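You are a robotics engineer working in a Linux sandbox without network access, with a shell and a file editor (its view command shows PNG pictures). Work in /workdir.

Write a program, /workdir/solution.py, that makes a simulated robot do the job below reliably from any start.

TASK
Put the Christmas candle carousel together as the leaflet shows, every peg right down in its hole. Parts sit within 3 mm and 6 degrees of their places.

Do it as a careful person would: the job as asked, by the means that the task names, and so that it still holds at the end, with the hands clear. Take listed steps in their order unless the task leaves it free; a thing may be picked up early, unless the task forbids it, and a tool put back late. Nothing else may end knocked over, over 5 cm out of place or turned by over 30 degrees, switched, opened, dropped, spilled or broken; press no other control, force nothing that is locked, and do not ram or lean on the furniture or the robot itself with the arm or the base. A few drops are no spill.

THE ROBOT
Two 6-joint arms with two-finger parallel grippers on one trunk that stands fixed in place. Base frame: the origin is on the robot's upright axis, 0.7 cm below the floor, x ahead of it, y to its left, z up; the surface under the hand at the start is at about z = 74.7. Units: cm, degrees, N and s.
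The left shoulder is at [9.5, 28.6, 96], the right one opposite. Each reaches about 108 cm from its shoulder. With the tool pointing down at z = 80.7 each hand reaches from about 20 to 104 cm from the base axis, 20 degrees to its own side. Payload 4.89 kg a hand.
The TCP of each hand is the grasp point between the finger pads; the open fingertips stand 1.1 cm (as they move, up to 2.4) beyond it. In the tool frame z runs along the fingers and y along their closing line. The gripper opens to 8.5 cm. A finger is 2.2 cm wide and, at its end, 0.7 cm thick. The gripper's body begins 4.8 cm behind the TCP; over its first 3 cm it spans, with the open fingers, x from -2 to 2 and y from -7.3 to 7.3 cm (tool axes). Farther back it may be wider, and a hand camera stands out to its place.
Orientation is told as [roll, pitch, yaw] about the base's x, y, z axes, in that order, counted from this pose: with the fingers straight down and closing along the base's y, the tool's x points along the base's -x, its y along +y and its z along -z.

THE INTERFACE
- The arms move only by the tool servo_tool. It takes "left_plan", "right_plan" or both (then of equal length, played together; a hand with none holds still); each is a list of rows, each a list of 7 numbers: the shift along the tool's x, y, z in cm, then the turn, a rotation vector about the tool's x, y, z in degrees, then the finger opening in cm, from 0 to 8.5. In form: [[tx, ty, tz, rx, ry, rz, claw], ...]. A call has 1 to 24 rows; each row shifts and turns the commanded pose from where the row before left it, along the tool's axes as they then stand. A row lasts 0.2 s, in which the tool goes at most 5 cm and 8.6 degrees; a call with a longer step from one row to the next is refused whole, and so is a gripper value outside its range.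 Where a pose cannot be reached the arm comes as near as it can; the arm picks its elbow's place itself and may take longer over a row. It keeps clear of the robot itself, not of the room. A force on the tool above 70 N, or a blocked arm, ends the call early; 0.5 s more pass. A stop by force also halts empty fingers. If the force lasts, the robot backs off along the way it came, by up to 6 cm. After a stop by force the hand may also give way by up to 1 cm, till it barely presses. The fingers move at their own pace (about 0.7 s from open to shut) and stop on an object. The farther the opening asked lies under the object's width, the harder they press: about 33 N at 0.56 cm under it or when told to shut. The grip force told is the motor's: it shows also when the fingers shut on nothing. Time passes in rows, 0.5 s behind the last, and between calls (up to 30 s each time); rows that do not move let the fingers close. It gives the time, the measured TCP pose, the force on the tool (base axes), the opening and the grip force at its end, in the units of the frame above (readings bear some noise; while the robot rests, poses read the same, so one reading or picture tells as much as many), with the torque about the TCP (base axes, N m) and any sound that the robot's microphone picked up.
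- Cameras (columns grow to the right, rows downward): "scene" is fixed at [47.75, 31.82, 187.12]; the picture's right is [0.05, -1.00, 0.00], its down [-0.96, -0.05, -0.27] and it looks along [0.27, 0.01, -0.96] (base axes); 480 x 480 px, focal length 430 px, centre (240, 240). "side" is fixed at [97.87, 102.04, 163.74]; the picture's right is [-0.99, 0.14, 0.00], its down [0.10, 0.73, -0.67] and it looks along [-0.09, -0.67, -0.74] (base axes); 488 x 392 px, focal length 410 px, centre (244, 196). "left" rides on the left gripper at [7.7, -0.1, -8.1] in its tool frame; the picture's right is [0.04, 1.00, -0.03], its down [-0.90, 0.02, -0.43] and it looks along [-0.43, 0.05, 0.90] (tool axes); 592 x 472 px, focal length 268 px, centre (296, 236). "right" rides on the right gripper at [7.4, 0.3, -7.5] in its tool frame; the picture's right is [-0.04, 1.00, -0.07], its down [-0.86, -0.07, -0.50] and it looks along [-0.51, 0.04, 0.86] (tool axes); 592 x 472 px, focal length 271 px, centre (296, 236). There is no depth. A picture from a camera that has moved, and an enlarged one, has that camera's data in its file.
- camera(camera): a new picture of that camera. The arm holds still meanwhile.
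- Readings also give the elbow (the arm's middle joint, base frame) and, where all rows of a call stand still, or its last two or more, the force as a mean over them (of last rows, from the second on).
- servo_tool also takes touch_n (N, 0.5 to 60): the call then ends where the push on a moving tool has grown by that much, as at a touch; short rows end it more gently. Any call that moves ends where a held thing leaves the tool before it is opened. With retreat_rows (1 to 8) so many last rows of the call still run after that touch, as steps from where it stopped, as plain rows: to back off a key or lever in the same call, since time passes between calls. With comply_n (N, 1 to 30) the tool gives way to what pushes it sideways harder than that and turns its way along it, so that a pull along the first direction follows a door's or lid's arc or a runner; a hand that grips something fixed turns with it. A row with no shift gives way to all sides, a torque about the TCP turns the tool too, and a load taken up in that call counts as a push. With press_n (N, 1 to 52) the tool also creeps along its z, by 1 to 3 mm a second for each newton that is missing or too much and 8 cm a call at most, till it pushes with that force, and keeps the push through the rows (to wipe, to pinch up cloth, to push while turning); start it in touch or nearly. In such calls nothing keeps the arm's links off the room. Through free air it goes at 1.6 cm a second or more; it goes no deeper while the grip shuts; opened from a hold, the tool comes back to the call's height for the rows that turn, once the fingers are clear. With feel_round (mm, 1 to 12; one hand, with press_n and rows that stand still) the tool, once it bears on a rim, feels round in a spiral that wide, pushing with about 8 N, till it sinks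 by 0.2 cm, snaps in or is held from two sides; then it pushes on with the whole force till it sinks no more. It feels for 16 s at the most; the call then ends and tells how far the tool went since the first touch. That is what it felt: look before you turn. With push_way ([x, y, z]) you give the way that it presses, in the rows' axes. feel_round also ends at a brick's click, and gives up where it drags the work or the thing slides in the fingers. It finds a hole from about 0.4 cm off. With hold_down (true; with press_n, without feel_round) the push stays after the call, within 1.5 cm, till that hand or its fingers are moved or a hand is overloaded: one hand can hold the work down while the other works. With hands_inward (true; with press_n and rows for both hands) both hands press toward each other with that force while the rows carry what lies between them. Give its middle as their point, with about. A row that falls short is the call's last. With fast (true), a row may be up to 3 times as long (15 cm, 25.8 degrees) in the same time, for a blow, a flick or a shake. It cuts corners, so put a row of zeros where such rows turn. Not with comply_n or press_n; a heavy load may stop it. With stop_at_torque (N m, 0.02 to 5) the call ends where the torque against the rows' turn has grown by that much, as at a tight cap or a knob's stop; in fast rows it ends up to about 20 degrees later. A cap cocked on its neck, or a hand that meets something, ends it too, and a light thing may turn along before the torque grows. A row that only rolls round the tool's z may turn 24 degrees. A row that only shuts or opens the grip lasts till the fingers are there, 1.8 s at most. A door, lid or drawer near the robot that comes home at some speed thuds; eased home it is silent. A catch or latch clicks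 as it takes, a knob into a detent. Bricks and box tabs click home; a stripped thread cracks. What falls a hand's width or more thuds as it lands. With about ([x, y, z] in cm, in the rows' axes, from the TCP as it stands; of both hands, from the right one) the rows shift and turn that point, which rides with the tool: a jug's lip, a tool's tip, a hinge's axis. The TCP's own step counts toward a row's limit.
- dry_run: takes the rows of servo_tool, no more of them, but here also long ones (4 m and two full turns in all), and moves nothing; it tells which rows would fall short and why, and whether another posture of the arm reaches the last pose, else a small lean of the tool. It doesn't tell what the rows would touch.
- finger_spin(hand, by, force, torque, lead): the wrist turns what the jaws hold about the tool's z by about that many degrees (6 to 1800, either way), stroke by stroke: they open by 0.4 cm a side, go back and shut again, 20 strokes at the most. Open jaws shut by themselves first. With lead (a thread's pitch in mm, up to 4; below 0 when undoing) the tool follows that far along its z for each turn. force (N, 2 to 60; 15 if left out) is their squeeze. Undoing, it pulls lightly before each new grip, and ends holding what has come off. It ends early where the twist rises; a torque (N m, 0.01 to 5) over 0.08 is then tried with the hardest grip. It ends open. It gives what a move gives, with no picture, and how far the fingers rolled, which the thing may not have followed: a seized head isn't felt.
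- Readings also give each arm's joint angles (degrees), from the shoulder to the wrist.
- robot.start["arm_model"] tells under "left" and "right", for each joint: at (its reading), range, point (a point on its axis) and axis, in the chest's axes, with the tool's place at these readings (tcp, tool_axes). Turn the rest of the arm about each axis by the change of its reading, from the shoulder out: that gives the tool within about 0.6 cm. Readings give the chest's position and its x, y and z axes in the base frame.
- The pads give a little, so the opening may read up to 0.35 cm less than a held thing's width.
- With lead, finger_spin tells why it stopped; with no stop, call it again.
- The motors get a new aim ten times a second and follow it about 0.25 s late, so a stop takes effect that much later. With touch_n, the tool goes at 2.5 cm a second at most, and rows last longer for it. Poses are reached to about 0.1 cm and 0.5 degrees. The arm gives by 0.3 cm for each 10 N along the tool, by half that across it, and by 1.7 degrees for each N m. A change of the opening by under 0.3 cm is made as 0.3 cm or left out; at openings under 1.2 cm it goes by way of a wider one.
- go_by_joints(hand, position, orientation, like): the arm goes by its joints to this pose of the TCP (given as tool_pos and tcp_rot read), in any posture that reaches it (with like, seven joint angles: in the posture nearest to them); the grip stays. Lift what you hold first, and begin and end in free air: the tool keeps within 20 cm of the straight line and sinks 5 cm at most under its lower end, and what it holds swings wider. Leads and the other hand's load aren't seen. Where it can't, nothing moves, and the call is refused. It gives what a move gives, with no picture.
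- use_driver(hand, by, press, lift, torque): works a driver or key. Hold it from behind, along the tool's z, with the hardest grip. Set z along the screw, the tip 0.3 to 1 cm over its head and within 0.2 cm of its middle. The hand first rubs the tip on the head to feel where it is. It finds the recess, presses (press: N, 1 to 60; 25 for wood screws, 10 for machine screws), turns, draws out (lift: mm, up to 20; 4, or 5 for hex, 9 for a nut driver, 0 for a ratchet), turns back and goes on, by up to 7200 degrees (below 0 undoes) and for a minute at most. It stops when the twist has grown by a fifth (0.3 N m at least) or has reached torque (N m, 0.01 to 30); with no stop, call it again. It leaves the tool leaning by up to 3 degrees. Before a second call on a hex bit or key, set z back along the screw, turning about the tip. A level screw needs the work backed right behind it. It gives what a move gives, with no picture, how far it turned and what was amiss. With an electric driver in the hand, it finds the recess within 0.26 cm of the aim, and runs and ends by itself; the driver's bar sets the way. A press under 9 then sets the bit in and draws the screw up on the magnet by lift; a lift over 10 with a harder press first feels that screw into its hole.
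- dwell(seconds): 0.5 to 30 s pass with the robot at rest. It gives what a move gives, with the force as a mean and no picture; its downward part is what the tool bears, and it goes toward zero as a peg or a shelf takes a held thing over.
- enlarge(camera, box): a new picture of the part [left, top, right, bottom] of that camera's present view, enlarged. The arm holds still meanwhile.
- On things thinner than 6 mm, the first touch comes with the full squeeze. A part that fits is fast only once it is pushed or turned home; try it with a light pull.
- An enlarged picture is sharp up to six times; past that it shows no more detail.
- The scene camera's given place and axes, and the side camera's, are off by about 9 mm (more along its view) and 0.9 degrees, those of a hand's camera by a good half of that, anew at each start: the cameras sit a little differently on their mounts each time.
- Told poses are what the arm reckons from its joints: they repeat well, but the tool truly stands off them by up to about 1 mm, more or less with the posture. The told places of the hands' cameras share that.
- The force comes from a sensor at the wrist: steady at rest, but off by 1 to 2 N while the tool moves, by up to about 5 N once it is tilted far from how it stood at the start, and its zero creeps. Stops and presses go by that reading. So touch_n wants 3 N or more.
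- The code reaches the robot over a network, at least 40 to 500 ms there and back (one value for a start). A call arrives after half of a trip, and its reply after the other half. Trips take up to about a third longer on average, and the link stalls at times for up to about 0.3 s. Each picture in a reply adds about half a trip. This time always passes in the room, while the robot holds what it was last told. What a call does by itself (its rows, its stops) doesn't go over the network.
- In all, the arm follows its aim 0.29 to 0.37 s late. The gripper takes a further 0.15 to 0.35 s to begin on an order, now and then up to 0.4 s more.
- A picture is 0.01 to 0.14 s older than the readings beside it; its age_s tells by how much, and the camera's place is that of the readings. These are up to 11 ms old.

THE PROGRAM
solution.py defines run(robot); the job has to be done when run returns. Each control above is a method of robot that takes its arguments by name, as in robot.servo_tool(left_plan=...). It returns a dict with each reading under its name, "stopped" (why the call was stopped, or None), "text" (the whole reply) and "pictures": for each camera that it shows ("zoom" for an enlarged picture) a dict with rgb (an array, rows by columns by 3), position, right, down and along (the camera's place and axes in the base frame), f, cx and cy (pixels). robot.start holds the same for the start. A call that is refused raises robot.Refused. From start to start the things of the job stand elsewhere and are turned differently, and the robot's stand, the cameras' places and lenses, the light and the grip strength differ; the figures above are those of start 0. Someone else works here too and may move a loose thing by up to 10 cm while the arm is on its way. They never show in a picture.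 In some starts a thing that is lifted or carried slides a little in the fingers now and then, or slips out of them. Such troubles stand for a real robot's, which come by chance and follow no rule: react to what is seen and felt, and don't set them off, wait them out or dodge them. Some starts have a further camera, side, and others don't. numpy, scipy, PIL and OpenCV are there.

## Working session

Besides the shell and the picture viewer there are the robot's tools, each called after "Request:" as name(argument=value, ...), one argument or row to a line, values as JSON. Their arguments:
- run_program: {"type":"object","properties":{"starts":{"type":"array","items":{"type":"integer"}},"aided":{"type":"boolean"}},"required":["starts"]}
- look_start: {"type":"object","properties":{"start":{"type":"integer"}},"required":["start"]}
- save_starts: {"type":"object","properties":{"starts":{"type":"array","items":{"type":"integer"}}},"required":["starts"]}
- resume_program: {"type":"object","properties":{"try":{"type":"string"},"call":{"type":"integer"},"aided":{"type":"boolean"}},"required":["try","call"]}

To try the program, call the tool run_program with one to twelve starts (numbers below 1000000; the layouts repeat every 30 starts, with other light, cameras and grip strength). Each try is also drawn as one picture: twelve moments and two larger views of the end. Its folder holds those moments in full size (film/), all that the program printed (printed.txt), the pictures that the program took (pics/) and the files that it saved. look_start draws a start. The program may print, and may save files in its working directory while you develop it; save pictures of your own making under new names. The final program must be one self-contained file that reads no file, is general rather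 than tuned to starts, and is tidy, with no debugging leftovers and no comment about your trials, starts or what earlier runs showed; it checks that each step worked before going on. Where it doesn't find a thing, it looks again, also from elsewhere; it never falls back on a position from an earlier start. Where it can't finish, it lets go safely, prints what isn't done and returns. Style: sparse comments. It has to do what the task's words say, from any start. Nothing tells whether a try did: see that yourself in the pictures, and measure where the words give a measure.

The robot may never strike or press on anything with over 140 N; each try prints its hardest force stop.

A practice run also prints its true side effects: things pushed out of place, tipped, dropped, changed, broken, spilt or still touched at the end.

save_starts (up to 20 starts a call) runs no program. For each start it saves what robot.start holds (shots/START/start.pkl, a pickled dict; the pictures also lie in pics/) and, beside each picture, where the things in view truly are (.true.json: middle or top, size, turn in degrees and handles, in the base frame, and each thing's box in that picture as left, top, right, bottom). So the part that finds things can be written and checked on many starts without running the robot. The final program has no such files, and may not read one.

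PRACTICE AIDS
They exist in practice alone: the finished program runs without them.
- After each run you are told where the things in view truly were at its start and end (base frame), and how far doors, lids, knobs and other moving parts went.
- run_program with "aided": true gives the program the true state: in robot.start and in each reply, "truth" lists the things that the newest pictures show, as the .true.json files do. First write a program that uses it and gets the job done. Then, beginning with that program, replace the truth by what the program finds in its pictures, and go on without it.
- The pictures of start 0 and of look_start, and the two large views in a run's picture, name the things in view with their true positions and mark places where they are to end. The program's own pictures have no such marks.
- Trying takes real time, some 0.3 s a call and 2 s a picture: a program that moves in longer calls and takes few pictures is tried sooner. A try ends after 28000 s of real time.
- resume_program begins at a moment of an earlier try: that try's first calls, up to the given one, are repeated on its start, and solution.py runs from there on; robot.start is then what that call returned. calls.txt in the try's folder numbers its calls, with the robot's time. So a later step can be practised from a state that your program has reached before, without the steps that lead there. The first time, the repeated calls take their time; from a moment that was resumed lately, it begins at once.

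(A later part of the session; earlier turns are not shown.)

```bash
cd /workdir && cat src/a_core.py src/b_shapes.py
```

```text
"""Assembles the candle carousel with the left hand while the right hand's camera watches from the side."""
import itertools
from functools import cached_property, lru_cache

import cv2
import numpy as np
from scipy import ndimage
from scipy.optimize import least_squares, linear_sum_assignment
from scipy.spatial import ConvexHull
from scipy.spatial.transform import Rotation

UP = np.array([0.0, 0.0, 1.0])
DOWNWARD = np.diag([-1.0, 1.0, -1.0])
RANDOM = np.random.default_rng(0)


class Setback(Exception):
    """A step did not work out."""


# ---------------------------------------------------------------- geometry

def norm(v):
    return np.linalg.norm(v, axis=-1)


def dot(a, b):
    return (a * b).sum(-1)


def unit(v):
    v = np.asarray(v, float)
    return v / np.maximum(norm(v), 1e-9)[..., None]


def turn(degrees):
    return cv2.Rodrigues(np.radians(np.asarray(degrees, float)))[0]


def turn_of(R):
    return Rotation.from_matrix(R).as_rotvec(degrees=True)


def angle(a, b):
    return np.degrees(np.arccos(np.clip(dot(unit(a), unit(b)), -1, 1)))


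def bearing(v):
    return np.degrees(np.arctan2(v[..., 1], v[..., 0]))


def heading(degrees):
    a = np.radians(degrees)
    return np.stack([np.cos(a), np.sin(a), 0 * a], -1)


def swing(a, b):
    """The least rotation that takes direction a to b."""
    return turn(unit(np.cross(a, b)) * angle(a, b))


def pose(p=(0, 0, 0), R=np.eye(3)):
    T = np.eye(4)
    T[:3, :3], T[:3, 3] = R, p
    return T


def inverse(T):
    return pose(-T[:3, 3] @ T[:3, :3], T[:3, :3].T)


def apply(T, points):
    return np.asarray(points, float) @ T[:3, :3].T + T[:3, 3]


def shifted(T, by):
    return pose(by) @ T


def spun(degrees):
    return pose(R=turn(UP * degrees))


def levelled(T):
    return pose(T[:3, 3], swing(T[:3, 2], UP) @ T[:3, :3])


def nudged(T, step):
    return T @ pose(step[:3], turn(step[3:]))


def offset(A, B):
    """The step that nudges pose A to pose B."""
    D = inverse(A) @ B
    return np.r_[D[:3, 3], turn_of(D[:3, :3])]


def grid(*axes):
    return np.stack(np.meshgrid(*axes, indexing="ij"), -1).reshape(-1, len(axes)).astype(float)


# ---------------------------------------------------------------- shapes
# Sizes are those of a kit whose base is 19 cm wide; the kit's scale is measured at each start.
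# A shape is a list of convex pieces, each a colour and its corner points, with z along the part's axis.

def lathe(*profile, at=(0, 0)):
    a = np.radians(np.arange(0, 360, 15))
    return np.vstack([np.c_[at[0] + r * np.cos(a), at[1] + r * np.sin(a), np.full(len(a), h)] for h, r in profile])


def slab(x, y, low, high):
    return grid([-x, x], [-y, y], [low, high])


def fourfold(x, y):
    return [(x, y), (-y, x), (-x, -y), (y, -x)]


# Hue, saturation and value of each colour: the middles, then the half ranges.
COLOURS = {"green": (130, 0.45, 0.35, 26, 0.18, 0.27), "red": (1, 0.76, 0.6, 12, 0.2, 0.42),
           "brass": (38, 0.83, 0.3, 15, 0.2, 0.28), "wood": (40, 0.4, 0.65, 18, 0.2, 0.36),
           "brown": (20, 0.55, 0.4, 12, 0.2, 0.3), "blue": (195, 0.45, 0.7, 28, 0.27, 0.33),
           "white": (0, 0, 0.8, 180, 0.2, 0.3), "hole": (0, 0.5, 0.1, 180, 0.5, 0.3)}
COLOUR_NAMES = list(COLOURS)
PEG = lathe((0, 0.19), (0.32, 0.38), (0.96, 0.38))
PILLAR_END = [PEG, lathe((0.96, 0.755), (2.1, 0.755), (2.4, 0.585)),
              lathe((2.4, 0.585), (2.7, 0.735), (2.83, 0.735), (3.13, 0.615))]
BLADE = np.array([(x, y * j, 0.08 * k) for x, y in ((1.3, 0.28), (8.8, 1.81), (9.38, 0.96)) for j, k in fourfold(1, 1)])
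RACKS = [(-26.44, 6.72 * i) for i in (-1.5, -0.5, 0.5, 1.5)]
RACK_HOLES = [[(x + 6.72 * i, y) for i in (-1.5, -0.5, 0.5, 1.5)] for x, y in RACKS]
HOLES = {"turntable": [(0, 0)], "pillar": fourfold(3.84, 3.84), "tree": fourfold(7.2, 0), "holder": fourfold(7.01, 7.01)}
PATTERN = np.array([(*h, 0) for holes in HOLES.values() for h in holes])
SHAPES = {
    "turntable": [("brass", lathe((0, 0.3), (0.2, 0.465), (1.01, 0.465))), ("brass", lathe((1.01, 1.13), (1.21, 1.13))),
                  ("red", lathe((1.21, 3.27), (1.82, 3.27))), ("wood", lathe((1.82, 0.665), (9.75, 0.665), (10.35, 0.36))),
                  ("brass", lathe((10.35, 0.28), (16.44, 0.28), (16.65, 0.14)))],
    "pillar": [("wood", p) for p in (*PILLAR_END, lathe((3.13, 0.615), (5, 0.72), (7, 0.72), (8.87, 0.615)),
                                     *(p * [1, 1, -1] + UP * 12 for p in PILLAR_END))],
    "tree": [("wood", PEG), ("brown", lathe((0.96, 0.665), (1.54, 0.665))),
             ("green", lathe((1.54, 1.19), (2.43, 1.19), (3.08, 0.69))),
             ("green", lathe((3.08, 0.93), (3.92, 0.93), (4.52, 0.54))),
             ("green", lathe((4.52, 0.665), (4.9, 0.665), (6.145, 0.09)))],
    "holder": [("brass", lathe((0, 0.24), (0.23, 0.38), (0.96, 0.38))),
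               ("brass", lathe((0.96, 1.04), (1.24, 1.44), (1.38, 1.44))), ("brass", lathe((1.38, 0.955), (2.685, 0.955))),
               ("hole", lathe((2.685, 0.71)))],
    "candle": [("red", lathe((0, 0.52), (0.28, 0.67), (5.66, 0.67), (6.335, 0.18)))],
    "roof": [("red", slab(4.98, 4.98, 0, 0.9)), ("wood", lathe((0.9, 1.34), (2.35, 1.34), (2.49, 1.22))),
             ("hole", lathe((2.49, 0.35))), *(("hole", lathe((0.9, 0.45), at=h)) for h in HOLES["pillar"])],
    "fan": [("red", lathe((0, 1.41), (2.55, 1.41))), ("brass", lathe((2.55, 0.75), (3.87, 0.75), (4.8, 0.2))),
            *(("wood", (BLADE @ turn([28.5, 0, 0]).T + UP * 1.28) @ turn(UP * a).T) for a in range(0, 360, 36))],
    "base": [("red", slab(9.47, 9.47, -1.92, -1.2)), ("wood", slab(8.93, 8.93, -1.2, 0)),
             *(("hole", lathe((0, 0.403 if any(h) else 0.5), at=h)) for h in PATTERN)],
    "mat": [("blue", np.vstack([slab(42.1, 13.4, -1.15, -0.5), slab(41.6, 12.9, -0.5, 0)])),
            ("brown", slab(2.46, 1.34, 0, 1.15) + (16.7, -8.65, 0)), ("brass", lathe((0, 0.3), (2.3, 0.3), at=(30.7, 0))),
            *(("brown", slab(12, 1.34, 0, 1.15) + (*at, 0)) for at in RACKS),
            *(("hole", lathe((1.15, 0.74 if i == 1 else 0.45), at=h)) for i, row in enumerate(RACK_HOLES) for h in row)],
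}
LEAFLET = [("white", np.array([(x, y - t, z) for x in (-21, 21) for y, z in ((0, 0.5), (-15, 26.5)) for t in (0, 0.2)]))]
ROUND = ("turntable", "pillar", "tree", "holder", "candle")


def fingertip(width):
    """How far beyond the TCP the fingertips stand at this opening."""
    return np.sqrt(5.715 ** 2 - (width / 2 - 0.55) ** 2) - 3.295


@lru_cache(maxsize=None)
def gripper(tenths):
    y, tip = tenths / 20, fingertip(tenths / 10)
    link = [(y + 0.15, tip - 3.9), (y + 1.4, tip - 3.7), (y + 3.2, tip - 5.2), (6.4 + y / 4, -7.3), (5.5, -9.5), (0.8, -9.5)]
    finger = [grid([-1.1, 1.1], [y, y + 0.7], [tip - 3.8, tip]), grid([-0.75, 0.75], [y + 0.7, y + 1.35], [tip - 3.8, tip - 0.6]),
              np.array([(x, *corner) for x in (-1.4, 1.4) for corner in link])]
    body = [slab(2, y + 1.6, -9.5, -4.6), lathe((-20, 4.5), (-9.2, 4.3))[::3], grid([-5.9, -3], [-2.1, 2.1], [-12.8, -8.2]),
            grid([3, 10.4], [-2, 2], [-15, -10]), grid([6, 10.4], [-2, 2], [-10, -7.8])]
    return Shape("gripper", [("grey", p) for p in [p * [1, side, 1] for p in finger for side in (1, -1)] + body])


class Piece:
    """A convex piece of a shape."""

    def __init__(self, colour, points):
        self.colour, self.points = colour, points
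        self.centre = (points.min(0) + points.max(0)) / 2
        self.radius = norm(points - self.centre).max()
        self.planes = None if colour == "hole" else np.unique(ConvexHull(points).equations.round(5), axis=0)

    def contains(self, points, margin):
        return self.planes is not None and (points @ self.planes[:, :3].T + self.planes[:, 3]).max(1).min() < margin

    def entry(self, eye, points):
        """How far along the way from the eye to each point the sight line enters the piece; inf if it never does."""
        rays = points - eye
        entries = np.full(len(rays), np.inf)
        if self.planes is not None:
            lead = self.centre - eye
            near = lead @ lead - (unit(rays) @ lead) ** 2 < self.radius ** 2
            rate = rays[near] @ self.planes[:, :3].T + 1e-12
            at = -(self.planes[:, :3] @ eye + self.planes[:, 3] + 0.015) / rate
            enter, leave = np.where(rate < 0, at, 0).max(1), np.where(rate > 0, at, np.inf).min(1)
            entries[near] = np.where((0 < enter) & (enter < leave), enter, np.inf)
        return entries

    def contour(self, eye, spacing):
        """Points along the piece's contour as seen from the eye, and their outward normals."""
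        seen = (self.points - eye) @ swing(UP, self.centre - eye + 1e-4)
        order = cv2.convexHull((seen[:, :2] / seen[:, 2:] * 1000).astype(np.float32), returnPoints=False)
        ring = self.points[order[:, 0]]
        sides = np.roll(ring, -1, 0) - ring
        normals = np.cross(sides, unit(ring - eye))
        lengths = norm(normals) + 1e-9
        ends = np.cumsum(lengths)
        count = int(np.clip(ends[-1] / spacing, 6, 160))
        marks = (np.arange(count) + 0.5) * ends[-1] / count
        i = np.searchsorted(ends, marks)
        return ring[i] + sides[i] * (1 - (ends[i] - marks) / lengths[i])[:, None], unit(normals[i])


class Shape:
    def __init__(self, kind, pieces, scale=1.0):
        self.kind, self.scale = kind, scale
        self.pieces = [Piece(colour, points * scale) for colour, points in pieces]
        self.points = np.vstack([p.points for p in self.pieces])
        self.centre = (self.points.min(0) + self.points.max(0)) / 2
        self.radius = norm(self.points - self.centre).max()
        self.height = self.points[:, 2].max()
        self.flip = pose(UP * self.height, DOWNWARD)

    @cached_property
    def skin(self):
        """Points spread over the surface."""
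        points = [self.points]
        for piece in self.pieces:
            if piece.colour != "hole":
                for corners in piece.points[ConvexHull(piece.points).simplices]:
                    points += [np.linspace(a, b, int(norm(a - b) / 0.7) + 2) for a, b in itertools.combinations(corners, 2)]
        points = np.vstack(points)
        return points[np.unique(np.round(points / 0.6), axis=0, return_index=True)[1]]

    @cached_property
    def templates(self):
        """Outlines from above and, for a round shape, from every 5 degrees on down its x side."""
        outlines = []
        for a in range(0, 181, 5) if self.kind in ROUND else [0]:
            outline = Thing(self).outline(self.centre + turn([0, a, 0]) @ UP * (50 + 2 * self.radius), 0.25)
            pick = np.linspace(0, len(outline[0]) - 1, 40 if self.kind in ROUND else 72).round().astype(int)
            outlines.append([values[pick] for values in outline])
        return [np.array(values) for values in zip(*outlines)]


class Thing:
    """A shape at a pose."""

    def __init__(self, shape, T=np.eye(4)):
        self.shape, self.kind, self.T = shape, shape.kind, T
        self.shown = self.support = 0.0

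    @property
    def centre(self):
        return apply(self.T, self.shape.centre)

    @property
    def points(self):
        return apply(self.T, self.shape.points)

    @property
    def axis(self):
        return self.T[:3, 2]

    @property
    def mark(self):
        return self.support * self.shown / (self.shown + 0.7)

    def overlaps(self, other):
        core = other.centre + np.outer([-0.2, 0, 0.2], other.axis) * other.shape.height
        return any(piece.contains(apply(inverse(self.T), core), 0.3) for piece in self.shape.pieces)

    def hides(self, eye, points):
        lead = self.centre - eye
        if not (lead @ lead - (unit(points - eye) @ lead) ** 2 < self.shape.radius ** 2).any():
            return np.zeros(len(points), bool)
        back = inverse(self.T)
        eye, points = apply(back, eye), apply(back, points)
        return np.any([piece.entry(eye, points) < 1 for piece in self.shape.pieces], 0)

    def outline(self, eye, spacing):
        """Points, normals and inner colours of the thing's edges that show from the eye."""
        local = apply(inverse(self.T), eye)
        contours = [piece.contour(local, spacing) for piece in self.shape.pieces]
        points, normals = (np.vstack(values) for values in zip(*contours))
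        colours = np.repeat([COLOUR_NAMES.index(p.colour) for p in self.shape.pieces], [len(c[0]) for c in contours])
        shown = np.ones(len(points), bool)
        for piece in self.shape.pieces:
            at, beside = piece.entry(local, np.vstack([points, points + 0.07 * normals])).reshape(2, -1)
            shown &= (at >= 1) & (np.isinf(beside) | (colours != COLOUR_NAMES.index(piece.colour)))
        return apply(self.T, points[shown]), normals[shown] @ self.T[:3, :3].T, colours[shown]


def joined(things):
    """The things as one, in the first one's frame."""
    back = inverse(things[0].T)
    pieces = [(p.colour, apply(back @ t.T, p.points)) for t in things for p in t.shape.pieces]
    return Thing(Shape("group", pieces), things[0].T)
```

```bash
cd /workdir && cat src/c_view.py src/d_fit.py
```

```text
# ---------------------------------------------------------------- pictures

class View:
    """A picture with its camera's pose; pixel centres lie at whole coordinates."""

    def __init__(self, rgb, T, f, centre, valid, doubt=0.04):
        self.rgb, self.T, self.f, self.centre = rgb, T, f, np.asarray(centre, float)
        self.size = np.array(rgb.shape[1::-1])
        self.valid, self.doubt = valid, doubt

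    @property
    def eye(self):
        return self.T[:3, 3]

    def moved(self, T):
        return View(self.rgb, T, self.f, self.centre, self.valid, self.doubt)

    def project(self, points):
        q = (points - self.eye) @ self.T[:3, :3]
        return q[..., :2] / np.maximum(q[..., 2:], 0.5) * self.f + self.centre

    def ground(self, pixels, z):
        d = (np.asarray(pixels, float) - self.centre) / self.f
        d = d @ self.T[:3, :2].T + self.T[:3, 2]
        return self.eye + d * (z - self.eye[2]) / np.minimum(d[..., 2:], -1e-3)

    def look_up(self, image, points):
        u, v = np.clip(self.project(points) + 0.5, 0, self.size - 1).astype(int).T
        return image[v, u]

    def sample(self, image, points):
        return cv2.remap(image, self.project(points).astype(np.float32), None, cv2.INTER_LINEAR)

    @cached_property
    def tones(self):
        return np.sqrt(self.rgb.astype(np.float32) + 10) * 23

    @cached_property
    def colours(self):
        """For each colour, how well each pixel has it."""
        hsv = cv2.cvtColor(cv2.blur(self.rgb, (2, 2)).astype(np.float32) / 255, cv2.COLOR_RGB2HSV)
        return np.array([(likeness(hsv, i) * 255).astype(np.uint8) for i in range(len(COLOURS))])

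    @cached_property
    def edges(self):
        """For eight directions, how near each pixel lies to a clear edge across that direction."""
        smooth = cv2.GaussianBlur(self.tones, (0, 0), 0.7)
        dx, dy = (cv2.Sobel(smooth, -1, *order, scale=1 / 8) for order in ((1, 0), (0, 1)))
        xx, yy, xy = (cv2.transform(a * b, np.ones((1, 3))) for a, b in ((dx, dx), (dy, dy), (dx, dy)))
        maps = []
        for a in np.arange(8) * np.pi / 4:
            along = ((xx - yy) * float(np.cos(a)) + xy * float(2 * np.sin(a))) / (xx + yy + 70)
            sharp = (np.maximum(along, 0) ** 2 * 255).astype(np.uint8)
            maps.append(sum(cv2.dilate(sharp, np.ones((k, k))) // 4 for k in (1, 3, 5, 9)))
        return np.array(maps)


def likeness(hsv, colour):
    """From 1, where the pixels have the colour of that number, to 0."""
    limits = np.array(list(COLOURS.values()), np.float32)[colour]
    off = abs(hsv - limits[..., :3])
    hue = np.minimum(off[..., 0], 360 - off[..., 0])
    excess = np.maximum((hue - limits[..., 3]) / 100, np.maximum(off[..., 1] - limits[..., 4], off[..., 2] - limits[..., 5]))
    return np.clip(1 - excess / 0.11, 0, 1)


def camera_pose(picture):
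    axes = np.array([picture["right"], picture["down"], picture["along"]]).T
    return pose(picture["position"], Rotation.from_matrix(axes).as_matrix())


class Camera:
    def __init__(self, robot, name, arm=None, doubt=0.04):
        self.robot, self.name, self.arm, self.doubt = robot, name, arm, doubt
        picture = robot.start["pictures"][name]
        self.lens = View(picture["rgb"], camera_pose(picture), picture["f"], (picture["cx"], picture["cy"]), None)
        self.mount = inverse(arm.tool) @ self.lens.T if arm else None
        self.error = np.eye(4)

    def shoot(self, points=None, zoom=None):
        """A view that holds the points: one enlarged picture or, at a given zoom, as many as it takes."""
        size = self.lens.size
        low, high = 0 * size, size
        if points is not None:
            T = self.arm.tool @ self.mount if self.arm else self.lens.T
            pixels = np.clip(self.lens.moved(T @ self.error).project(points), 0, size)
            low, high = pixels.min(0), pixels.max(0)
        tile = np.ceil(size / (zoom or min(6, (size / np.maximum(high - low, 1)).min())))
        count = np.maximum(np.ceil((high - low) / tile - 0.1), 1)
        first = np.clip(np.round((low + high - count * tile) / 2), 0, np.maximum(size - count * tile, 0))
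        tiles = [self.robot.enlarge(camera=self.name, box=[int(v) for v in (*corner, *(corner + tile))])["pictures"]["zoom"]
                 for corner in np.minimum(first + grid(*map(np.arange, count)) * tile, size - tile)]
        centres = np.array([(t["cx"], t["cy"]) for t in tiles])
        corners = np.round(centres.max(0) - centres).astype(int)
        height, width = tiles[0]["rgb"].shape[:2]
        rgb = np.zeros((corners[:, 1].max() + height, corners[:, 0].max() + width, 3), np.uint8)
        for t, (x, y) in zip(tiles, corners):
            rgb[y:y + height, x:x + width] = t["rgb"]
        valid = np.pad(np.ones(np.subtract(rgb.shape[:2], 6), np.uint8), 3)
        view = View(rgb, camera_pose(tiles[-1]) @ self.error, tiles[0]["f"], centres.max(0) - 0.5, valid, self.doubt)
        if self.arm:
            self.arm.tool = camera_pose(tiles[-1]) @ inverse(self.mount)
            for piece in self.arm.hand.shape.pieces[:7]:
                ring = cv2.convexHull(np.int32(view.project(apply(self.arm.tool, piece.points))))
                cv2.fillConvexPoly(valid, ring, 0)
                cv2.polylines(valid, [ring], True, 0, int(view.f / 60))
        return view


def dark_spots(view, z):
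    """Centres of the small dark spots that lie on something bright."""
    reach = int(view.f / (view.eye[2] - z) * 0.8) * 2 + 3
    grey = cv2.GaussianBlur(view.rgb[..., 1].astype(np.float32), (0, 0), 0.7)
    around = cv2.morphologyEx(grey, cv2.MORPH_CLOSE, np.ones((reach, reach)))
    ratio = grey / (around + 1)
    labels, _ = ndimage.label((ratio < 0.62) & (around > 70))
    spots = []
    for i, (rows, columns) in enumerate(ndimage.find_objects(labels), 1):
        box = np.s_[max(rows.start - 2, 0):rows.stop + 2, max(columns.start - 2, 0):columns.stop + 2]
        if 5 < min(labels[box].shape) and max(labels[box].shape) < reach + 6:
            weight = np.clip(0.75 - ratio[box], 0, 0.25) * ndimage.binary_dilation(labels[box] == i)
            spots.append(np.add(ndimage.center_of_mass(weight), (box[0].start, box[1].start))[::-1])
    return np.reshape(spots, (-1, 2))


def find_holes(view, z):
    """Pixels of the base's holes in the order of PATTERN (NaN where unseen), or None."""
    spots = dark_spots(view, z)
    flat = view.ground(spots, z) @ [1, 1j, 0]
    pattern = PATTERN @ [1, 1j, 0]
    best, found = 8.0, None
    for i, j in np.argwhere(abs(abs(flat[:, None] - flat) / abs(pattern[5]) - 1) < 0.2):
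        spin = (flat[j] - flat[i]) / pattern[5]
        gaps = abs((flat[i] + spin * pattern)[:, None] - flat)
        score = np.clip(1 - gaps.min(1) ** 2 / 1.5, 0, 1).sum()
        if score > best:
            best, found = score, np.where(gaps.min(1)[:, None] < 1, spots[gaps.argmin(1)], np.nan)
    return found


def board_guess(view, holes, z):
    """Level pose and scale of the base from its holes in one view."""
    seen = ~np.isnan(holes[:, 0])
    spin, middle = np.polyfit(PATTERN[seen] @ [1, 1j, 0], view.ground(holes[seen], z) @ [1, 1j, 0], 1)
    return pose([middle.real, middle.imag, z], turn(UP * np.angle(spin, deg=True))), abs(spin)


def hole_sighting(view, board):
    """Holes seen in the view: their places on a base that lies about as given, and their pixels."""
    holes = find_holes(view, board[2, 3])
    if holes is None:
        return None
    seen = ~np.isnan(holes[:, 0])
    quarter = np.round(offset(board, board_guess(view, holes, board[2, 3])[0])[5] / 90)
    return PATTERN[seen] @ turn(UP * 90 * quarter).T, holes[seen]


def calibrate(views, board, scale):
    """Finds the error of a hand camera's mount, and the base's pose and scale, from views of its holes."""
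    seen = [(v, *s) for v in views for s in [hole_sighting(v, board)] if s]
    if len(seen) < 4:
        raise Setback("the base's holes are not seen well enough")

    def misses(x):
        T, slips = nudged(board, x[6:12]), x[13:].reshape(-1, 6)
        pixels = [(v.moved(nudged(v.T, x[:6] + slip)).project(apply(T, P * x[12])) - q).ravel() / 0.3
                  for (v, P, q), slip in zip(seen, slips)]
        return np.concatenate([*pixels, (slips / 0.04).ravel(), x[:6] / 0.8])

    x = least_squares(misses, np.r_[np.zeros(12), scale, np.zeros(6 * len(seen))], loss="soft_l1", f_scale=2, max_nfev=60).x
    return nudged(np.eye(4), x[:6]), nudged(board, x[6:12]), x[12]


# ---------------------------------------------------------------- fitting shapes to pictures

FREE = (2, 2, 2, 25, 25, 25)
FLAT = (2, 2, 0.04, 0, 0, 5)


def edge_offsets(view, points, normals, colours, reach):
    """How far outward of each outline point the picture's edge lies, and how clear that edge is."""
    pixel = max(norm(points - view.eye).mean() / view.f, 0.03)
    step = max(pixel / 2, reach / 20)
    steps = np.arange(-int(reach / step) - 6, int(reach / step) + 7) * step
    lines = points[:, None] + steps[:, None] * normals[:, None]
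    slope = norm(ndimage.gaussian_filter1d(view.sample(view.tones, lines), 1.6, axis=1, order=1)) * 2
    rgb = cv2.blur(view.sample(view.rgb, lines - (pixel + 0.06) * normals[:, None]), (3, 1))
    inner = likeness(cv2.cvtColor(rgb.astype(np.float32) / 255, cv2.COLOR_RGB2HSV), colours[:, None])
    peak = (slope >= np.roll(slope, 1, 1)) & (slope > np.roll(slope, -1, 1)) & (abs(steps) <= reach)
    merit = peak * slope / (slope + 25) * (0.3 + 0.7 * inner) * (1 - 0.6 * (steps / reach) ** 2)
    rows, best = np.arange(len(points)), merit[:, 1:-1].argmax(1) + 1
    before, at, after = (slope[rows, best + i] for i in (-1, 0, 1))
    offsets = steps[best] + step * np.clip((after - before) / (4 * at - 2 * (before + after) + 1e-6), -0.5, 0.5)
    return offsets, peak[rows, best] * at ** 2 / (at ** 2 + 30) * (0.3 + 0.7 * inner[rows, best])


def fit(thing, views, others=(), reaches=(0.6, 0.35, 0.2), play=FREE):
    """Moves the thing, by about play in its own axes, till its outline lies on the views' edges; gives a mark.

    Notes on the thing how many outlines' worth of it show, and the share of that which the edges support.
    """
    start, stiffness = thing.T, 1 / (np.square(play) + 1e-9)
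    for reach in reaches:
        rows = [np.zeros((0, 11))]
        for view in views:
            points, normals, colours = thing.outline(view.eye, 0.2)
            shown = view.look_up(view.valid, points) > 0
            for other in others:
                if other is not thing:
                    shown[shown] = ~other.hides(view.eye, points[shown])
            if shown.sum() > 4:
                points, normals = points[shown], normals[shown]
                offsets, clear = edge_offsets(view, points, normals, colours[shown], reach)
                blur = np.hypot(view.doubt, norm(points - view.eye) / view.f / 2)
                points, normals = apply(inverse(thing.T), points), normals @ thing.T[:3, :3]
                rows.append(np.c_[normals, np.radians(np.cross(points, normals)), offsets, clear, blur,
                                  clear / blur ** 2 / (1 + len(points) / 40), np.full(len(points), 1 / len(shown))])
        rows = np.vstack(rows)
        slopes, (offsets, clear, blur, weights, share) = rows[:, :6], rows[:, 6:].T
        misses, pull = offsets, stiffness * offset(thing.T, start)
        for width in np.geomspace(reach, reach / 4, 6):
            weighted = slopes.T * weights / (1 + (misses / np.maximum(width, blur)) ** 2) ** 2
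            step = np.linalg.solve(weighted @ slopes + np.diag(stiffness), weighted @ offsets + pull)
            misses = offsets - slopes @ step
        thing.T = nudged(thing.T, step * [1, 1, 1, 1, 1, thing.kind not in ROUND])
    thing.shown = share.sum()
    thing.support = (share * clear * np.exp(-(misses / blur / 2) ** 2)).sum() / (thing.shown + 1e-3)
    return thing.mark


def refit(thing, views, others, steps, enough=1.0, **options):
    """Fits the thing from each of several steps away, and keeps the best."""
    tried = []
    for step in steps:
        tried.append(Thing(thing.shape, nudged(thing.T @ pose(thing.shape.centre), step) @ pose(-thing.shape.centre)))
        fit(tried[-1], views, [other for other in others if other is not thing], **options)
        if tried[-1].support > enough:
            break
    best = max(tried, key=lambda t: t.mark)
    thing.T, thing.shown, thing.support = best.T, best.shown, best.support
    return thing.mark


def aligned(view, group, others=(), steps=(np.zeros(6),), **options):
    """The view with its camera moved so that it agrees with a thing whose pose is known."""
    twin = Thing(group.shape, group.T)
    refit(twin, [view], others, steps, **options)
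    return view.moved(group.T @ inverse(twin.T) @ view.T)


def rate(shape, guesses, views):
    """A quick mark, from 0 to 1, for each of many guesses: a centre, a z axis and a y axis."""
    points, normals, colours = shape.templates
    both = np.concatenate([points, points - 0.2 * normals], 1) - shape.centre
    both = np.concatenate([both, np.ones_like(both[..., :1])], 2).astype(np.float32).transpose(0, 2, 1)
    normals, count = normals.astype(np.float32).transpose(0, 2, 1), points.shape[1]
    total, seen = np.zeros(len(guesses)), np.full(len(guesses), 0.5)
    for view in views:
        inside = np.flatnonzero(view.look_up(view.valid, guesses[:, 0]))
        lens = np.array([[view.f, 0, view.centre[0] + 0.5], [0, view.f, view.centre[1] + 0.5], [0, 0, 1]]) @ view.T[:3, :3].T
        for i in np.array_split(inside, len(inside) // 1500 + 1):
            centre, axis, side = guesses[i].transpose(1, 0, 2)
            k = np.zeros(len(i), int)
            if shape.kind in ROUND:
                side = unit(np.cross(axis, view.eye - centre) + 1e-7)
                k = np.round(angle(axis, view.eye - centre) / 5).astype(int)
            P = (lens @ np.stack([np.cross(side, axis), side, axis, centre - view.eye], 2)).astype(np.float32)
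            q = P @ both[k]
            x, y = (np.clip(q[:, j] / np.maximum(q[:, 2], 1), 0, float(view.size[j] - 1)).astype(np.int32) for j in (0, 1))
            n = (P[:, :2, :3] - P[:, :2, 3:] / P[:, 2:, 3:] * P[:, 2:, :3]) @ normals[k]
            direction = (np.arctan2(n[:, 1], n[:, 0]) * np.float32(8 / np.pi) + np.float32(8.5)).astype(np.int32) & 7
            at, area = y * int(view.size[0]) + x, int(view.size.prod())
            edge = view.edges.take(direction * area + at[:, :count]).astype(np.float32)
            colour = view.colours.take(colours[k] * area + at[:, count:]).astype(np.float32)
            total[i] += ((edge + 40) * (colour + 50)).mean(1) / (295 * 305)
            seen[i] += 1
    return total / seen


def squared_up(centres, axes, sides):
    axes = unit(axes)
    return np.stack([centres, axes, unit(np.cross(axes, np.cross(sides, axes)))], -2)


def climb(shape, guesses, views, count, level):
    """Climbs from the best guesses to the best marks; gives up to count things, each lying otherwise."""
    def distinct(most):
        order = np.argsort(-marks)[:5000]
        ends, picked = np.c_[guesses[order, 0], guesses[order, 1] * shape.radius], []
        while len(order) and len(picked) < most:
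            picked.append(order[0])
            apart = norm(ends - ends[0]) > 1
            order, ends = order[apart], ends[apart]
        return guesses[picked]

    marks = rate(shape, guesses, views)
    guesses = distinct(16 * count)
    for spread in (0.5, 0.4, 0.3, 0.22, 0.15, 0.1):
        noise = RANDOM.normal(0, spread, (32, *guesses.shape)) / [[1], [shape.radius], [shape.radius]]
        noise[0] = 0
        if level:
            noise[..., 1, :] = noise[..., 2] = 0
        trials = squared_up(*np.moveaxis(guesses + noise, 2, 0))
        marks = rate(shape, trials.reshape(-1, 3, 3), views).reshape(32, -1)
        guesses, marks = trials[marks.argmax(0), np.arange(len(guesses))], marks.max(0)
    return [Thing(shape, pose(c, np.c_[np.cross(y, z), y, z]) @ pose(-shape.centre)) for c, z, y in distinct(count)]


def level_guesses(centres, bearings):
    return np.stack([centres, np.broadcast_to(UP, centres.shape), heading(bearings + 90)], 1)


def colour_guesses(shape, colour, views, space, levels, tries):
    """Guesses that rest on one of the levels, upright or not, with the pieces of that colour where the views show it."""
    seen = np.array([view.look_up(view.valid, space) for view in views])
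    votes = sum(s * (v.look_up(v.colours[COLOUR_NAMES.index(colour)], space) / 255) for s, v in zip(seen, views))
    spots = space[votes > 0.45 * np.maximum(seen.sum(0), 1.5)]
    corners = np.vstack([piece.points for piece in shape.pieces if piece.colour == colour])
    anchor = RANDOM.choice(corners[:, 2], (3, tries)).mean(0)[:, None] - shape.centre[2]
    axes = unit(RANDOM.normal(0, 1, (tries, 3)) * [1, 1, 0.5] + UP * RANDOM.choice([0, 0, 2, 1e3, 1e3], (tries, 1)))
    centres = RANDOM.choice(spots if len(spots) else space, tries) + RANDOM.normal(0, 0.3, (tries, 3)) - axes * anchor
    tilts = np.arange(0, 181, 5)
    depths = [((shape.centre - shape.points) @ turn([0, a, 0])[2]).max() for a in tilts]
    centres[:, 2] = RANDOM.choice(levels, tries) + np.interp(angle(axes, UP), tilts, depths)
    return squared_up(centres, axes, RANDOM.normal(0, 1, (tries, 3)))


def search(shape, guesses, views, known, floor, count=1, play=FREE):
    """Finds up to count things of the shape that lie on or near the floor, beside the known ones."""
    def possible(thing, slack):
        return -slack < thing.points[:, 2].min() - floor < 4 + slack and not any(t.overlaps(thing) for t in known + found)

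    found, options = [], climb(shape, guesses, views, 6 + 5 * count, play is FLAT)
    if shape.kind in ("holder", "candle"):
        options += [Thing(shape, t.T @ shape.flip) for t in options]
    for _ in range(count):
        options = [t for t in options if possible(t, 2)]
        marks = [fit(t, views, known + found, (0.2,) if found else (0.6, 0.35, 0.2), play)
                 * possible(t, 0.7) * (0.8 if t.axis[2] < -0.6 and t.kind != "pillar" else 1) for t in options]
        if not options or max(marks) < (0.33 if len(views) > 1 else 0.15):
            break
        found.append(options.pop(np.argmax(marks)))
    return found
```

```bash
cd /workdir && cat src/e_arm.py src/f_plan.py
```

```text
# ---------------------------------------------------------------- the arms

class Terrain:
    """The heights of the things' tops, widened by several margins."""
    CELL, CORNER, SIZE = 0.2, np.array([0, -70]), np.array([700, 900])
    MARGINS = (1, 2, 4, 7, 13)

    def __init__(self, things, floor):
        self.top = np.full(self.SIZE, floor, np.float32)
        for thing in things:
            for piece in thing.shape.pieces:
                self.stamp(piece, thing.T)

    def cells(self, points):
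        return np.clip((points[..., :2] - self.CORNER) / self.CELL + 0.5, 0, self.SIZE - 1).astype(int)

    def stamp(self, piece, T):
        cells, back = self.cells(apply(T, piece.points)), inverse(T)
        cells = grid(*map(np.arange, cells.min(0), cells.max(0) + 1)).astype(int)
        ground = np.c_[cells * self.CELL + self.CORNER, np.zeros(len(cells))]
        tops = 1e5 * (1 - piece.entry(apply(back, ground.mean(0) + UP * 1e5), apply(back, ground)))
        self.top[tuple(cells.T)] = np.maximum(self.top[tuple(cells.T)], tops)

    @cached_property
    def widened(self):
        maps = [self.top]
        for r in np.diff((0, *self.MARGINS)):
            maps.append(cv2.dilate(maps[-1], np.uint8(np.hypot(*np.ogrid[-r:r + 1, -r:r + 1]) < r + 0.45)))
        return np.stack(maps[1:], -1).reshape(-1, len(self.MARGINS))

    def height(self, points):
        return self.top[tuple(self.cells(points).T)]

    def gaps(self, points):
        """For each set of points and each margin, the least height of the points over the terrain."""
        return (points[..., 2:] - self.widened[self.cells(points) @ (self.SIZE[1], 1)]).min(-2)


def placed(poses, points):
    return points @ poses[:, :3, :3].transpose(0, 2, 1) + poses[:, None, :3, 3]


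class Arm:
    def __init__(self, robot, side):
        self.robot, self.side = robot, side
        self.read(robot.start)
        self.aim, self.claw, self.held = self.tool, 8.5, None
        model = robot.start["arm_model"][side]
        points, axes = np.array(model["point"]), np.array(model["axis"])
        flat = points - np.outer(points @ axes[1], axes[1])
        self.shoulder = points[0] + robot.start["chest position"]
        self.upper, self.fore = norm(flat[3] - flat[1]), norm(flat[4] - flat[3])
        self.aside = (points[5] - points[0]) @ axes[1]
        self.wrist = abs((points[6] - points[5]) @ axes[5])
        self.length = abs((model["tcp"] - points[5]) @ axes[6])

    def read(self, reply):
        R = Rotation.from_euler("xyz", reply[self.side + "_tcp_rot"], degrees=True).as_matrix()
        self.tool = pose(reply[self.side + "_tool_pos"], R @ DOWNWARD)
        self.width, self.force = reply[self.side + "_width"], np.array(reply[self.side + "_ft_force"])

    @property
    def hand(self):
        return Thing(gripper(round(self.width * 10)), self.tool)

    def posture(self, T):
        """For tool poses: azimuth, pitch, roll and spin; the reach to spare; and the joints from the elbow on."""
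        x, z = T[..., :3, 0], T[..., :3, 2]
        last = T[..., :3, 3] - self.length * z - self.shoulder
        azimuth = bearing(last) - np.degrees(np.arcsin(self.aside / np.maximum(norm(last[..., :2]), 20)))
        ahead, across = heading(azimuth), heading(azimuth + 90)
        w = unit(np.cross(z, across))
        middle = last - self.wrist * w
        first = middle - self.aside * across
        span = norm(first)[..., None]
        along = np.minimum((span ** 2 + self.upper ** 2 - self.fore ** 2) / (2 * span), self.upper)
        elbow = unit(first) * along + np.cross(unit(first), across) * np.sqrt(self.upper ** 2 - along ** 2)
        pitch, spin = np.degrees([np.arctan2(w[..., 2], dot(w, ahead)), np.arctan2(dot(x, np.cross(z, w)), -dot(x, w))])
        angles = np.stack([azimuth, pitch, 90 - angle(z, across), spin], -1)
        return angles, self.upper + self.fore - span[..., 0], np.stack([elbow, first, middle, last], -2) + self.shoulder

    @staticmethod
    def attitude(azimuth, pitch, roll, spin):
        return turn(UP * azimuth) @ turn([0, -pitch, 0]) @ turn([roll, 0, 0]) @ turn(UP * spin) @ DOWNWARD

    def body(self, poses, width):
        """Points on the gripper and under the wrist and forearm, for each tool pose."""
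        joints = self.posture(poses)[2]
        blend = np.array([np.interp([0.55, 0.7, 0.85, 1, 1.33, 1.67, 2, 2.5, 3], range(4), row) for row in np.eye(4)]).T
        ball = np.vstack([heading(np.arange(0, 360, 45)) * 6 - UP * 4.5, heading(np.arange(0, 360, 120)) * 2.5 - UP * 7])
        links = ((blend @ joints)[:, :, None] + ball).reshape(len(poses), -1, 3)
        return np.concatenate([placed(poses, gripper(round(width * 10)).skin), links], 1)

    def within_reach(self, poses, pivot):
        """The poses, leaned toward the shoulder about a point of the tool as far as it takes to reach them."""
        poses = np.array(poses)
        for _ in range(60):
            angles, spare, _ = self.posture(poses)
            far = spare < 0.6
            if not far.any():
                break
            (azimuth, pitch), lack = angles[far, :2].T, np.minimum(0.63 - spare[far], 1.5)[:, None]
            point = placed(poses[far], pivot[None])[:, 0] - heading(azimuth) * lack * (pitch >= 48)[:, None]
            lean = Rotation.from_rotvec(heading(azimuth - 90) * lack * 1.5 * (pitch < 48)[:, None], degrees=True)
            poses[far, :3, :3] = lean.as_matrix() @ poses[far, :3, :3]
            poses[far, :3, 3] = point - poses[far, :3, :3] @ pivot
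        return poses

    def between(self, A, B, shares):
        a, b = self.posture(A)[0], self.posture(B)[0]
        poses = [pose(A[:3, 3] + (B[:3, 3] - A[:3, 3]) * s, self.attitude(*(a + (b - a) * s))) for s in shares]
        return self.within_reach(poses, self.held.T[:3, 3] if self.held else UP * 2)

    def leg(self, A, B, stride):
        """Poses that lead from A to B, gently at both ends."""
        for count in itertools.count(1):
            paces = np.minimum(np.minimum(np.arange(count), np.arange(count)[::-1]) + (0.4 if stride > 1 else 1), 1)
            poses = self.between(A, B, np.cumsum([0, *paces]) / paces.sum())
            steps = np.array([offset(a, b) for a, b in zip(poses, poses[1:])])
            if norm(steps[:, :3]).max() <= stride and norm(steps[:, 3:]).max() < 8.3:
                return list(poses[1:])
            if count > 150:
                raise Setback("there is no smooth way for the arm")

    def play(self, poses, **options):
        """Runs through the poses; tells why it stopped early, if it did."""
        for chunk in np.array_split(poses, (len(poses) + 23) // 24):
            way = [self.aim, *chunk]
            rows = [[*offset(a, b).tolist(), float(self.claw)] for a, b in zip(way, chunk)]
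            reply = self.robot.servo_tool(**{self.side + "_plan": rows}, **options)
            self.read(reply)
            self.aim = chunk[-1]
            miss = offset(self.aim, self.tool)
            if reply["stopped"] or "press_n" in options or norm(miss[:3]) > 1 or norm(miss[3:]) > 3:
                self.aim = pose(self.tool[:3, 3], (self.aim if norm(miss[3:]) < 1 else self.tool)[:3, :3])
                return reply["stopped"] or (None if "press_n" in options else "it fell short")
        return None

    def go(self, *goals, stride=4.8):
        why = self.play([p for a, b in zip((self.aim, *goals), goals) for p in self.leg(a, b, stride)])
        if why:
            raise Setback(f"the arm stopped: {why}")

    def travel(self, goal, terrain, claw=None):
        """Goes straight up, over whatever stands on the way, and straight down to the goal."""
        step = offset(self.aim, goal)
        if norm(step[:3]) < 1 and norm(step[3:]) < 5 and claw is None:
            return self.go(goal)
        poses = self.between(self.aim, goal, np.linspace(0, 1, 30))
        points = self.body(poses, max(self.width, claw or 0))
        if self.held:
            points = np.concatenate([points, placed(poses @ self.held.T, self.held.shape.skin)], 1)
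        height = (poses[:, 2, 3] - terrain.gaps(points)[:, -1]).max() + 2
        up, over = (shifted(T, UP * max(height - T[2, 3], 0)) for T in (self.aim, goal))
        if claw is not None and claw > self.claw and height > self.aim[2, 3]:
            self.go(up)
        self.claw = self.claw if claw is None else claw
        self.go(*[T for T, end in ((up, self.aim), (over, goal)) if T[2, 3] > end[2, 3] + 0.01], goal)

    def creep(self, goal, stride=1.0, **options):
        """A short move that brings the measured pose, not the commanded one, to the goal."""
        step = offset(self.tool, goal)
        count = int(max(norm(step[:3]) / stride, norm(step[3:]) / 4)) + 1
        return self.play([nudged(self.aim, step * (i + 1) / count) for i in range(count)], **options)

    def grip(self, claw):
        self.claw = claw
        self.play([self.aim])


# ---------------------------------------------------------------- choosing grips

# Where each part is held: the lowest height for a fingertip, the band that the pads bear on, and its width.
BANDS = {"turntable": [(12.6, 10.4, 16.4, 0.56), (6.5, 5, 9.75, 1.33)], "pillar": [(8.4, 9.1, 11.04, 1.5)],
         "tree": [(1.27, 1.54, 2.43, 2.38)], "holder": [(1.62, 1.7, 2.685, 1.91)], "candle": [(3.2, 3, 5.66, 1.34)],
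         "roof": [(1.2, 1.3, 2.4, 2.68)], "fan": [(2.75, 2.85, 3.87, 1.5)]}
ROOM_TO_TAKE, ROOM_TO_LEAVE = 1.6, 1.0


class Grip:
    """A pose of the tool in a part's frame."""

    def __init__(self, T, width, contact, cost):
        self.T, self.width, self.contact, self.cost = T, width, contact, cost


@lru_cache(maxsize=None)
def grips(shape):
    """The best grips at each lean of the tool against the part's axis, with the fingertips more or less far past it."""
    found = []
    for (floor, low, high, width), lean in itertools.product(np.multiply(BANDS[shape.kind], shape.scale), range(-135, 136, 5)):
        R, band = turn([0, lean, 0]) @ DOWNWARD, np.outer(np.arange(low, high, 0.05), UP)
        tips = grid(np.arange(-2.4, 2.5, 0.1), [0], floor + 1.1 * abs(R[0, 2]) + np.array([0, 0.5, 1.5]))
        x, _, z = np.moveaxis((band - tips[:, None]) @ R, -1, 0)
        touching = (abs(x) < 0.95) & (-3.6 < z) & (z < -0.15)
        contact = touching.sum(1) * 0.05
        off_middle = abs((x * touching).sum(1)) / (touching.sum(1) + 1e-6)
        cost = 3 * (1 - np.minimum(contact / min(high - low, 2), 1)) + 0.5 * off_middle + 0.1 * (tips[:, 2] - floor)
        past = tips[:, 0] * np.sign(R[0, 2]) + 1.1 * abs(R[2, 2])
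        cost = np.where(contact > 0.45, cost + np.maximum(1.1 - past, 0), np.inf)
        for i in {np.where(past < most, cost, np.inf).argmin() for most in (0.55, 0.75, 1, 1.3, 9)}:
            T = pose(tips[i] - R[:, 2] * fingertip(width), R)
            beyond_fingers = gripper(round((width + ROOM_TO_TAKE) * 10)).pieces[4:]
            if np.isfinite(cost[i]) and not any(p.contains(apply(inverse(T), shape.skin), 0.8) for p in beyond_fingers):
                found += [Grip(spun(a) @ T, width, contact[i], cost[i]) for a in ((22.5, 67.5) if shape.kind == "roof" else (0,))]
    return found


def alike(shape, T):
    """Poses in which the part fills the same space as in T."""
    if shape.kind == "roof":
        return np.array([T @ spun(a) for a in range(0, 360, 90)])
    poses = np.array([T @ spun(bearing(T[2]) + a) for a in range(0, 360, 10)])
    return np.concatenate([poses, poses @ shape.flip]) if shape.kind == "pillar" else poses


def awkwardness(arm, poses, grip):
    """What each tool pose costs the arm, obstacles aside; inf where it can't be had."""
    angles, spare, joints = arm.posture(poses)
    spare = np.minimum(spare, arm.posture(shifted(poses, UP * 7))[1])
    tilt = angle(poses[:, :3, 2], -UP)
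    possible = (spare > 0.65) & (tilt < 76) & (abs(angles[:, 1:]) < (70, 66, 165)).all(1)
    possible &= (abs(poses[:, 2, 1]) * (grip.contact + 0.8) < 0.45) & (norm((joints[:, 1] - arm.shoulder)[:, :2]) > 24)
    return np.where(possible, (tilt / 35) ** 2 + (angles[:, 3] / 200) ** 2 + 0.2 * np.maximum(3 - spare, 0), np.inf)


def best_pose(arm, terrain, poses, grip, room):
    """The cost of the best of the tool poses that can be reached from above, and its number."""
    costs = awkwardness(arm, poses, grip)
    crowding = np.zeros(len(poses))
    for lift in (0, 10, 13, 16):
        lifted = shifted(poses, UP * lift)
        i = np.flatnonzero(np.isfinite(costs) & ((lift == 0) | (arm.posture(lifted)[1] < 0.6)))
        if len(i):
            gaps = terrain.gaps(arm.body(arm.within_reach(lifted[i], inverse(grip.T)[:3, 3]), grip.width + room))
            crowding[i] = np.maximum(crowding[i], np.array([np.inf, 9, 3.5, 1, 0.25, 0])[(gaps > 0.12).sum(1)])
    costs += crowding
    return costs.min(), costs.argmin()


def best_moves(arm, terrains, parts, targets):
    """For each part and target pose: the cost of moving it there, with the grip and the tool's pose to take it.

    Each part has its own terrain, which lacks that part; the last terrain is for the targets.
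    """
    shape = parts[0].shape
    ends = [alike(shape, T) for T in [part.T for part in parts] + list(targets)]
    options = grips(shape)
    least = np.array([[awkwardness(arm, poses @ grip.T, grip).min() for grip in options] for poses in ends])

    @lru_cache(maxsize=None)
    def end_cost(e, g):
        room = ROOM_TO_TAKE if e < len(parts) else ROOM_TO_LEAVE
        return best_pose(arm, terrains[min(e, len(parts))], ends[e] @ options[g].T, options[g], room)

    costs, moves = np.full((len(parts), len(targets)), np.inf), {}
    for i, j in np.ndindex(costs.shape):
        bounds = least[i] + least[len(parts) + j] + [grip.cost for grip in options]
        for g in np.argsort(bounds):
            if bounds[g] >= costs[i, j]:
                break
            cost, k = end_cost(i, g)
            if cost < costs[i, j] and cost + end_cost(len(parts) + j, g)[0] + options[g].cost < costs[i, j]:
                costs[i, j] = cost + end_cost(len(parts) + j, g)[0] + options[g].cost
                moves[i, j] = options[g], ends[i][k]
    return costs, moves
```

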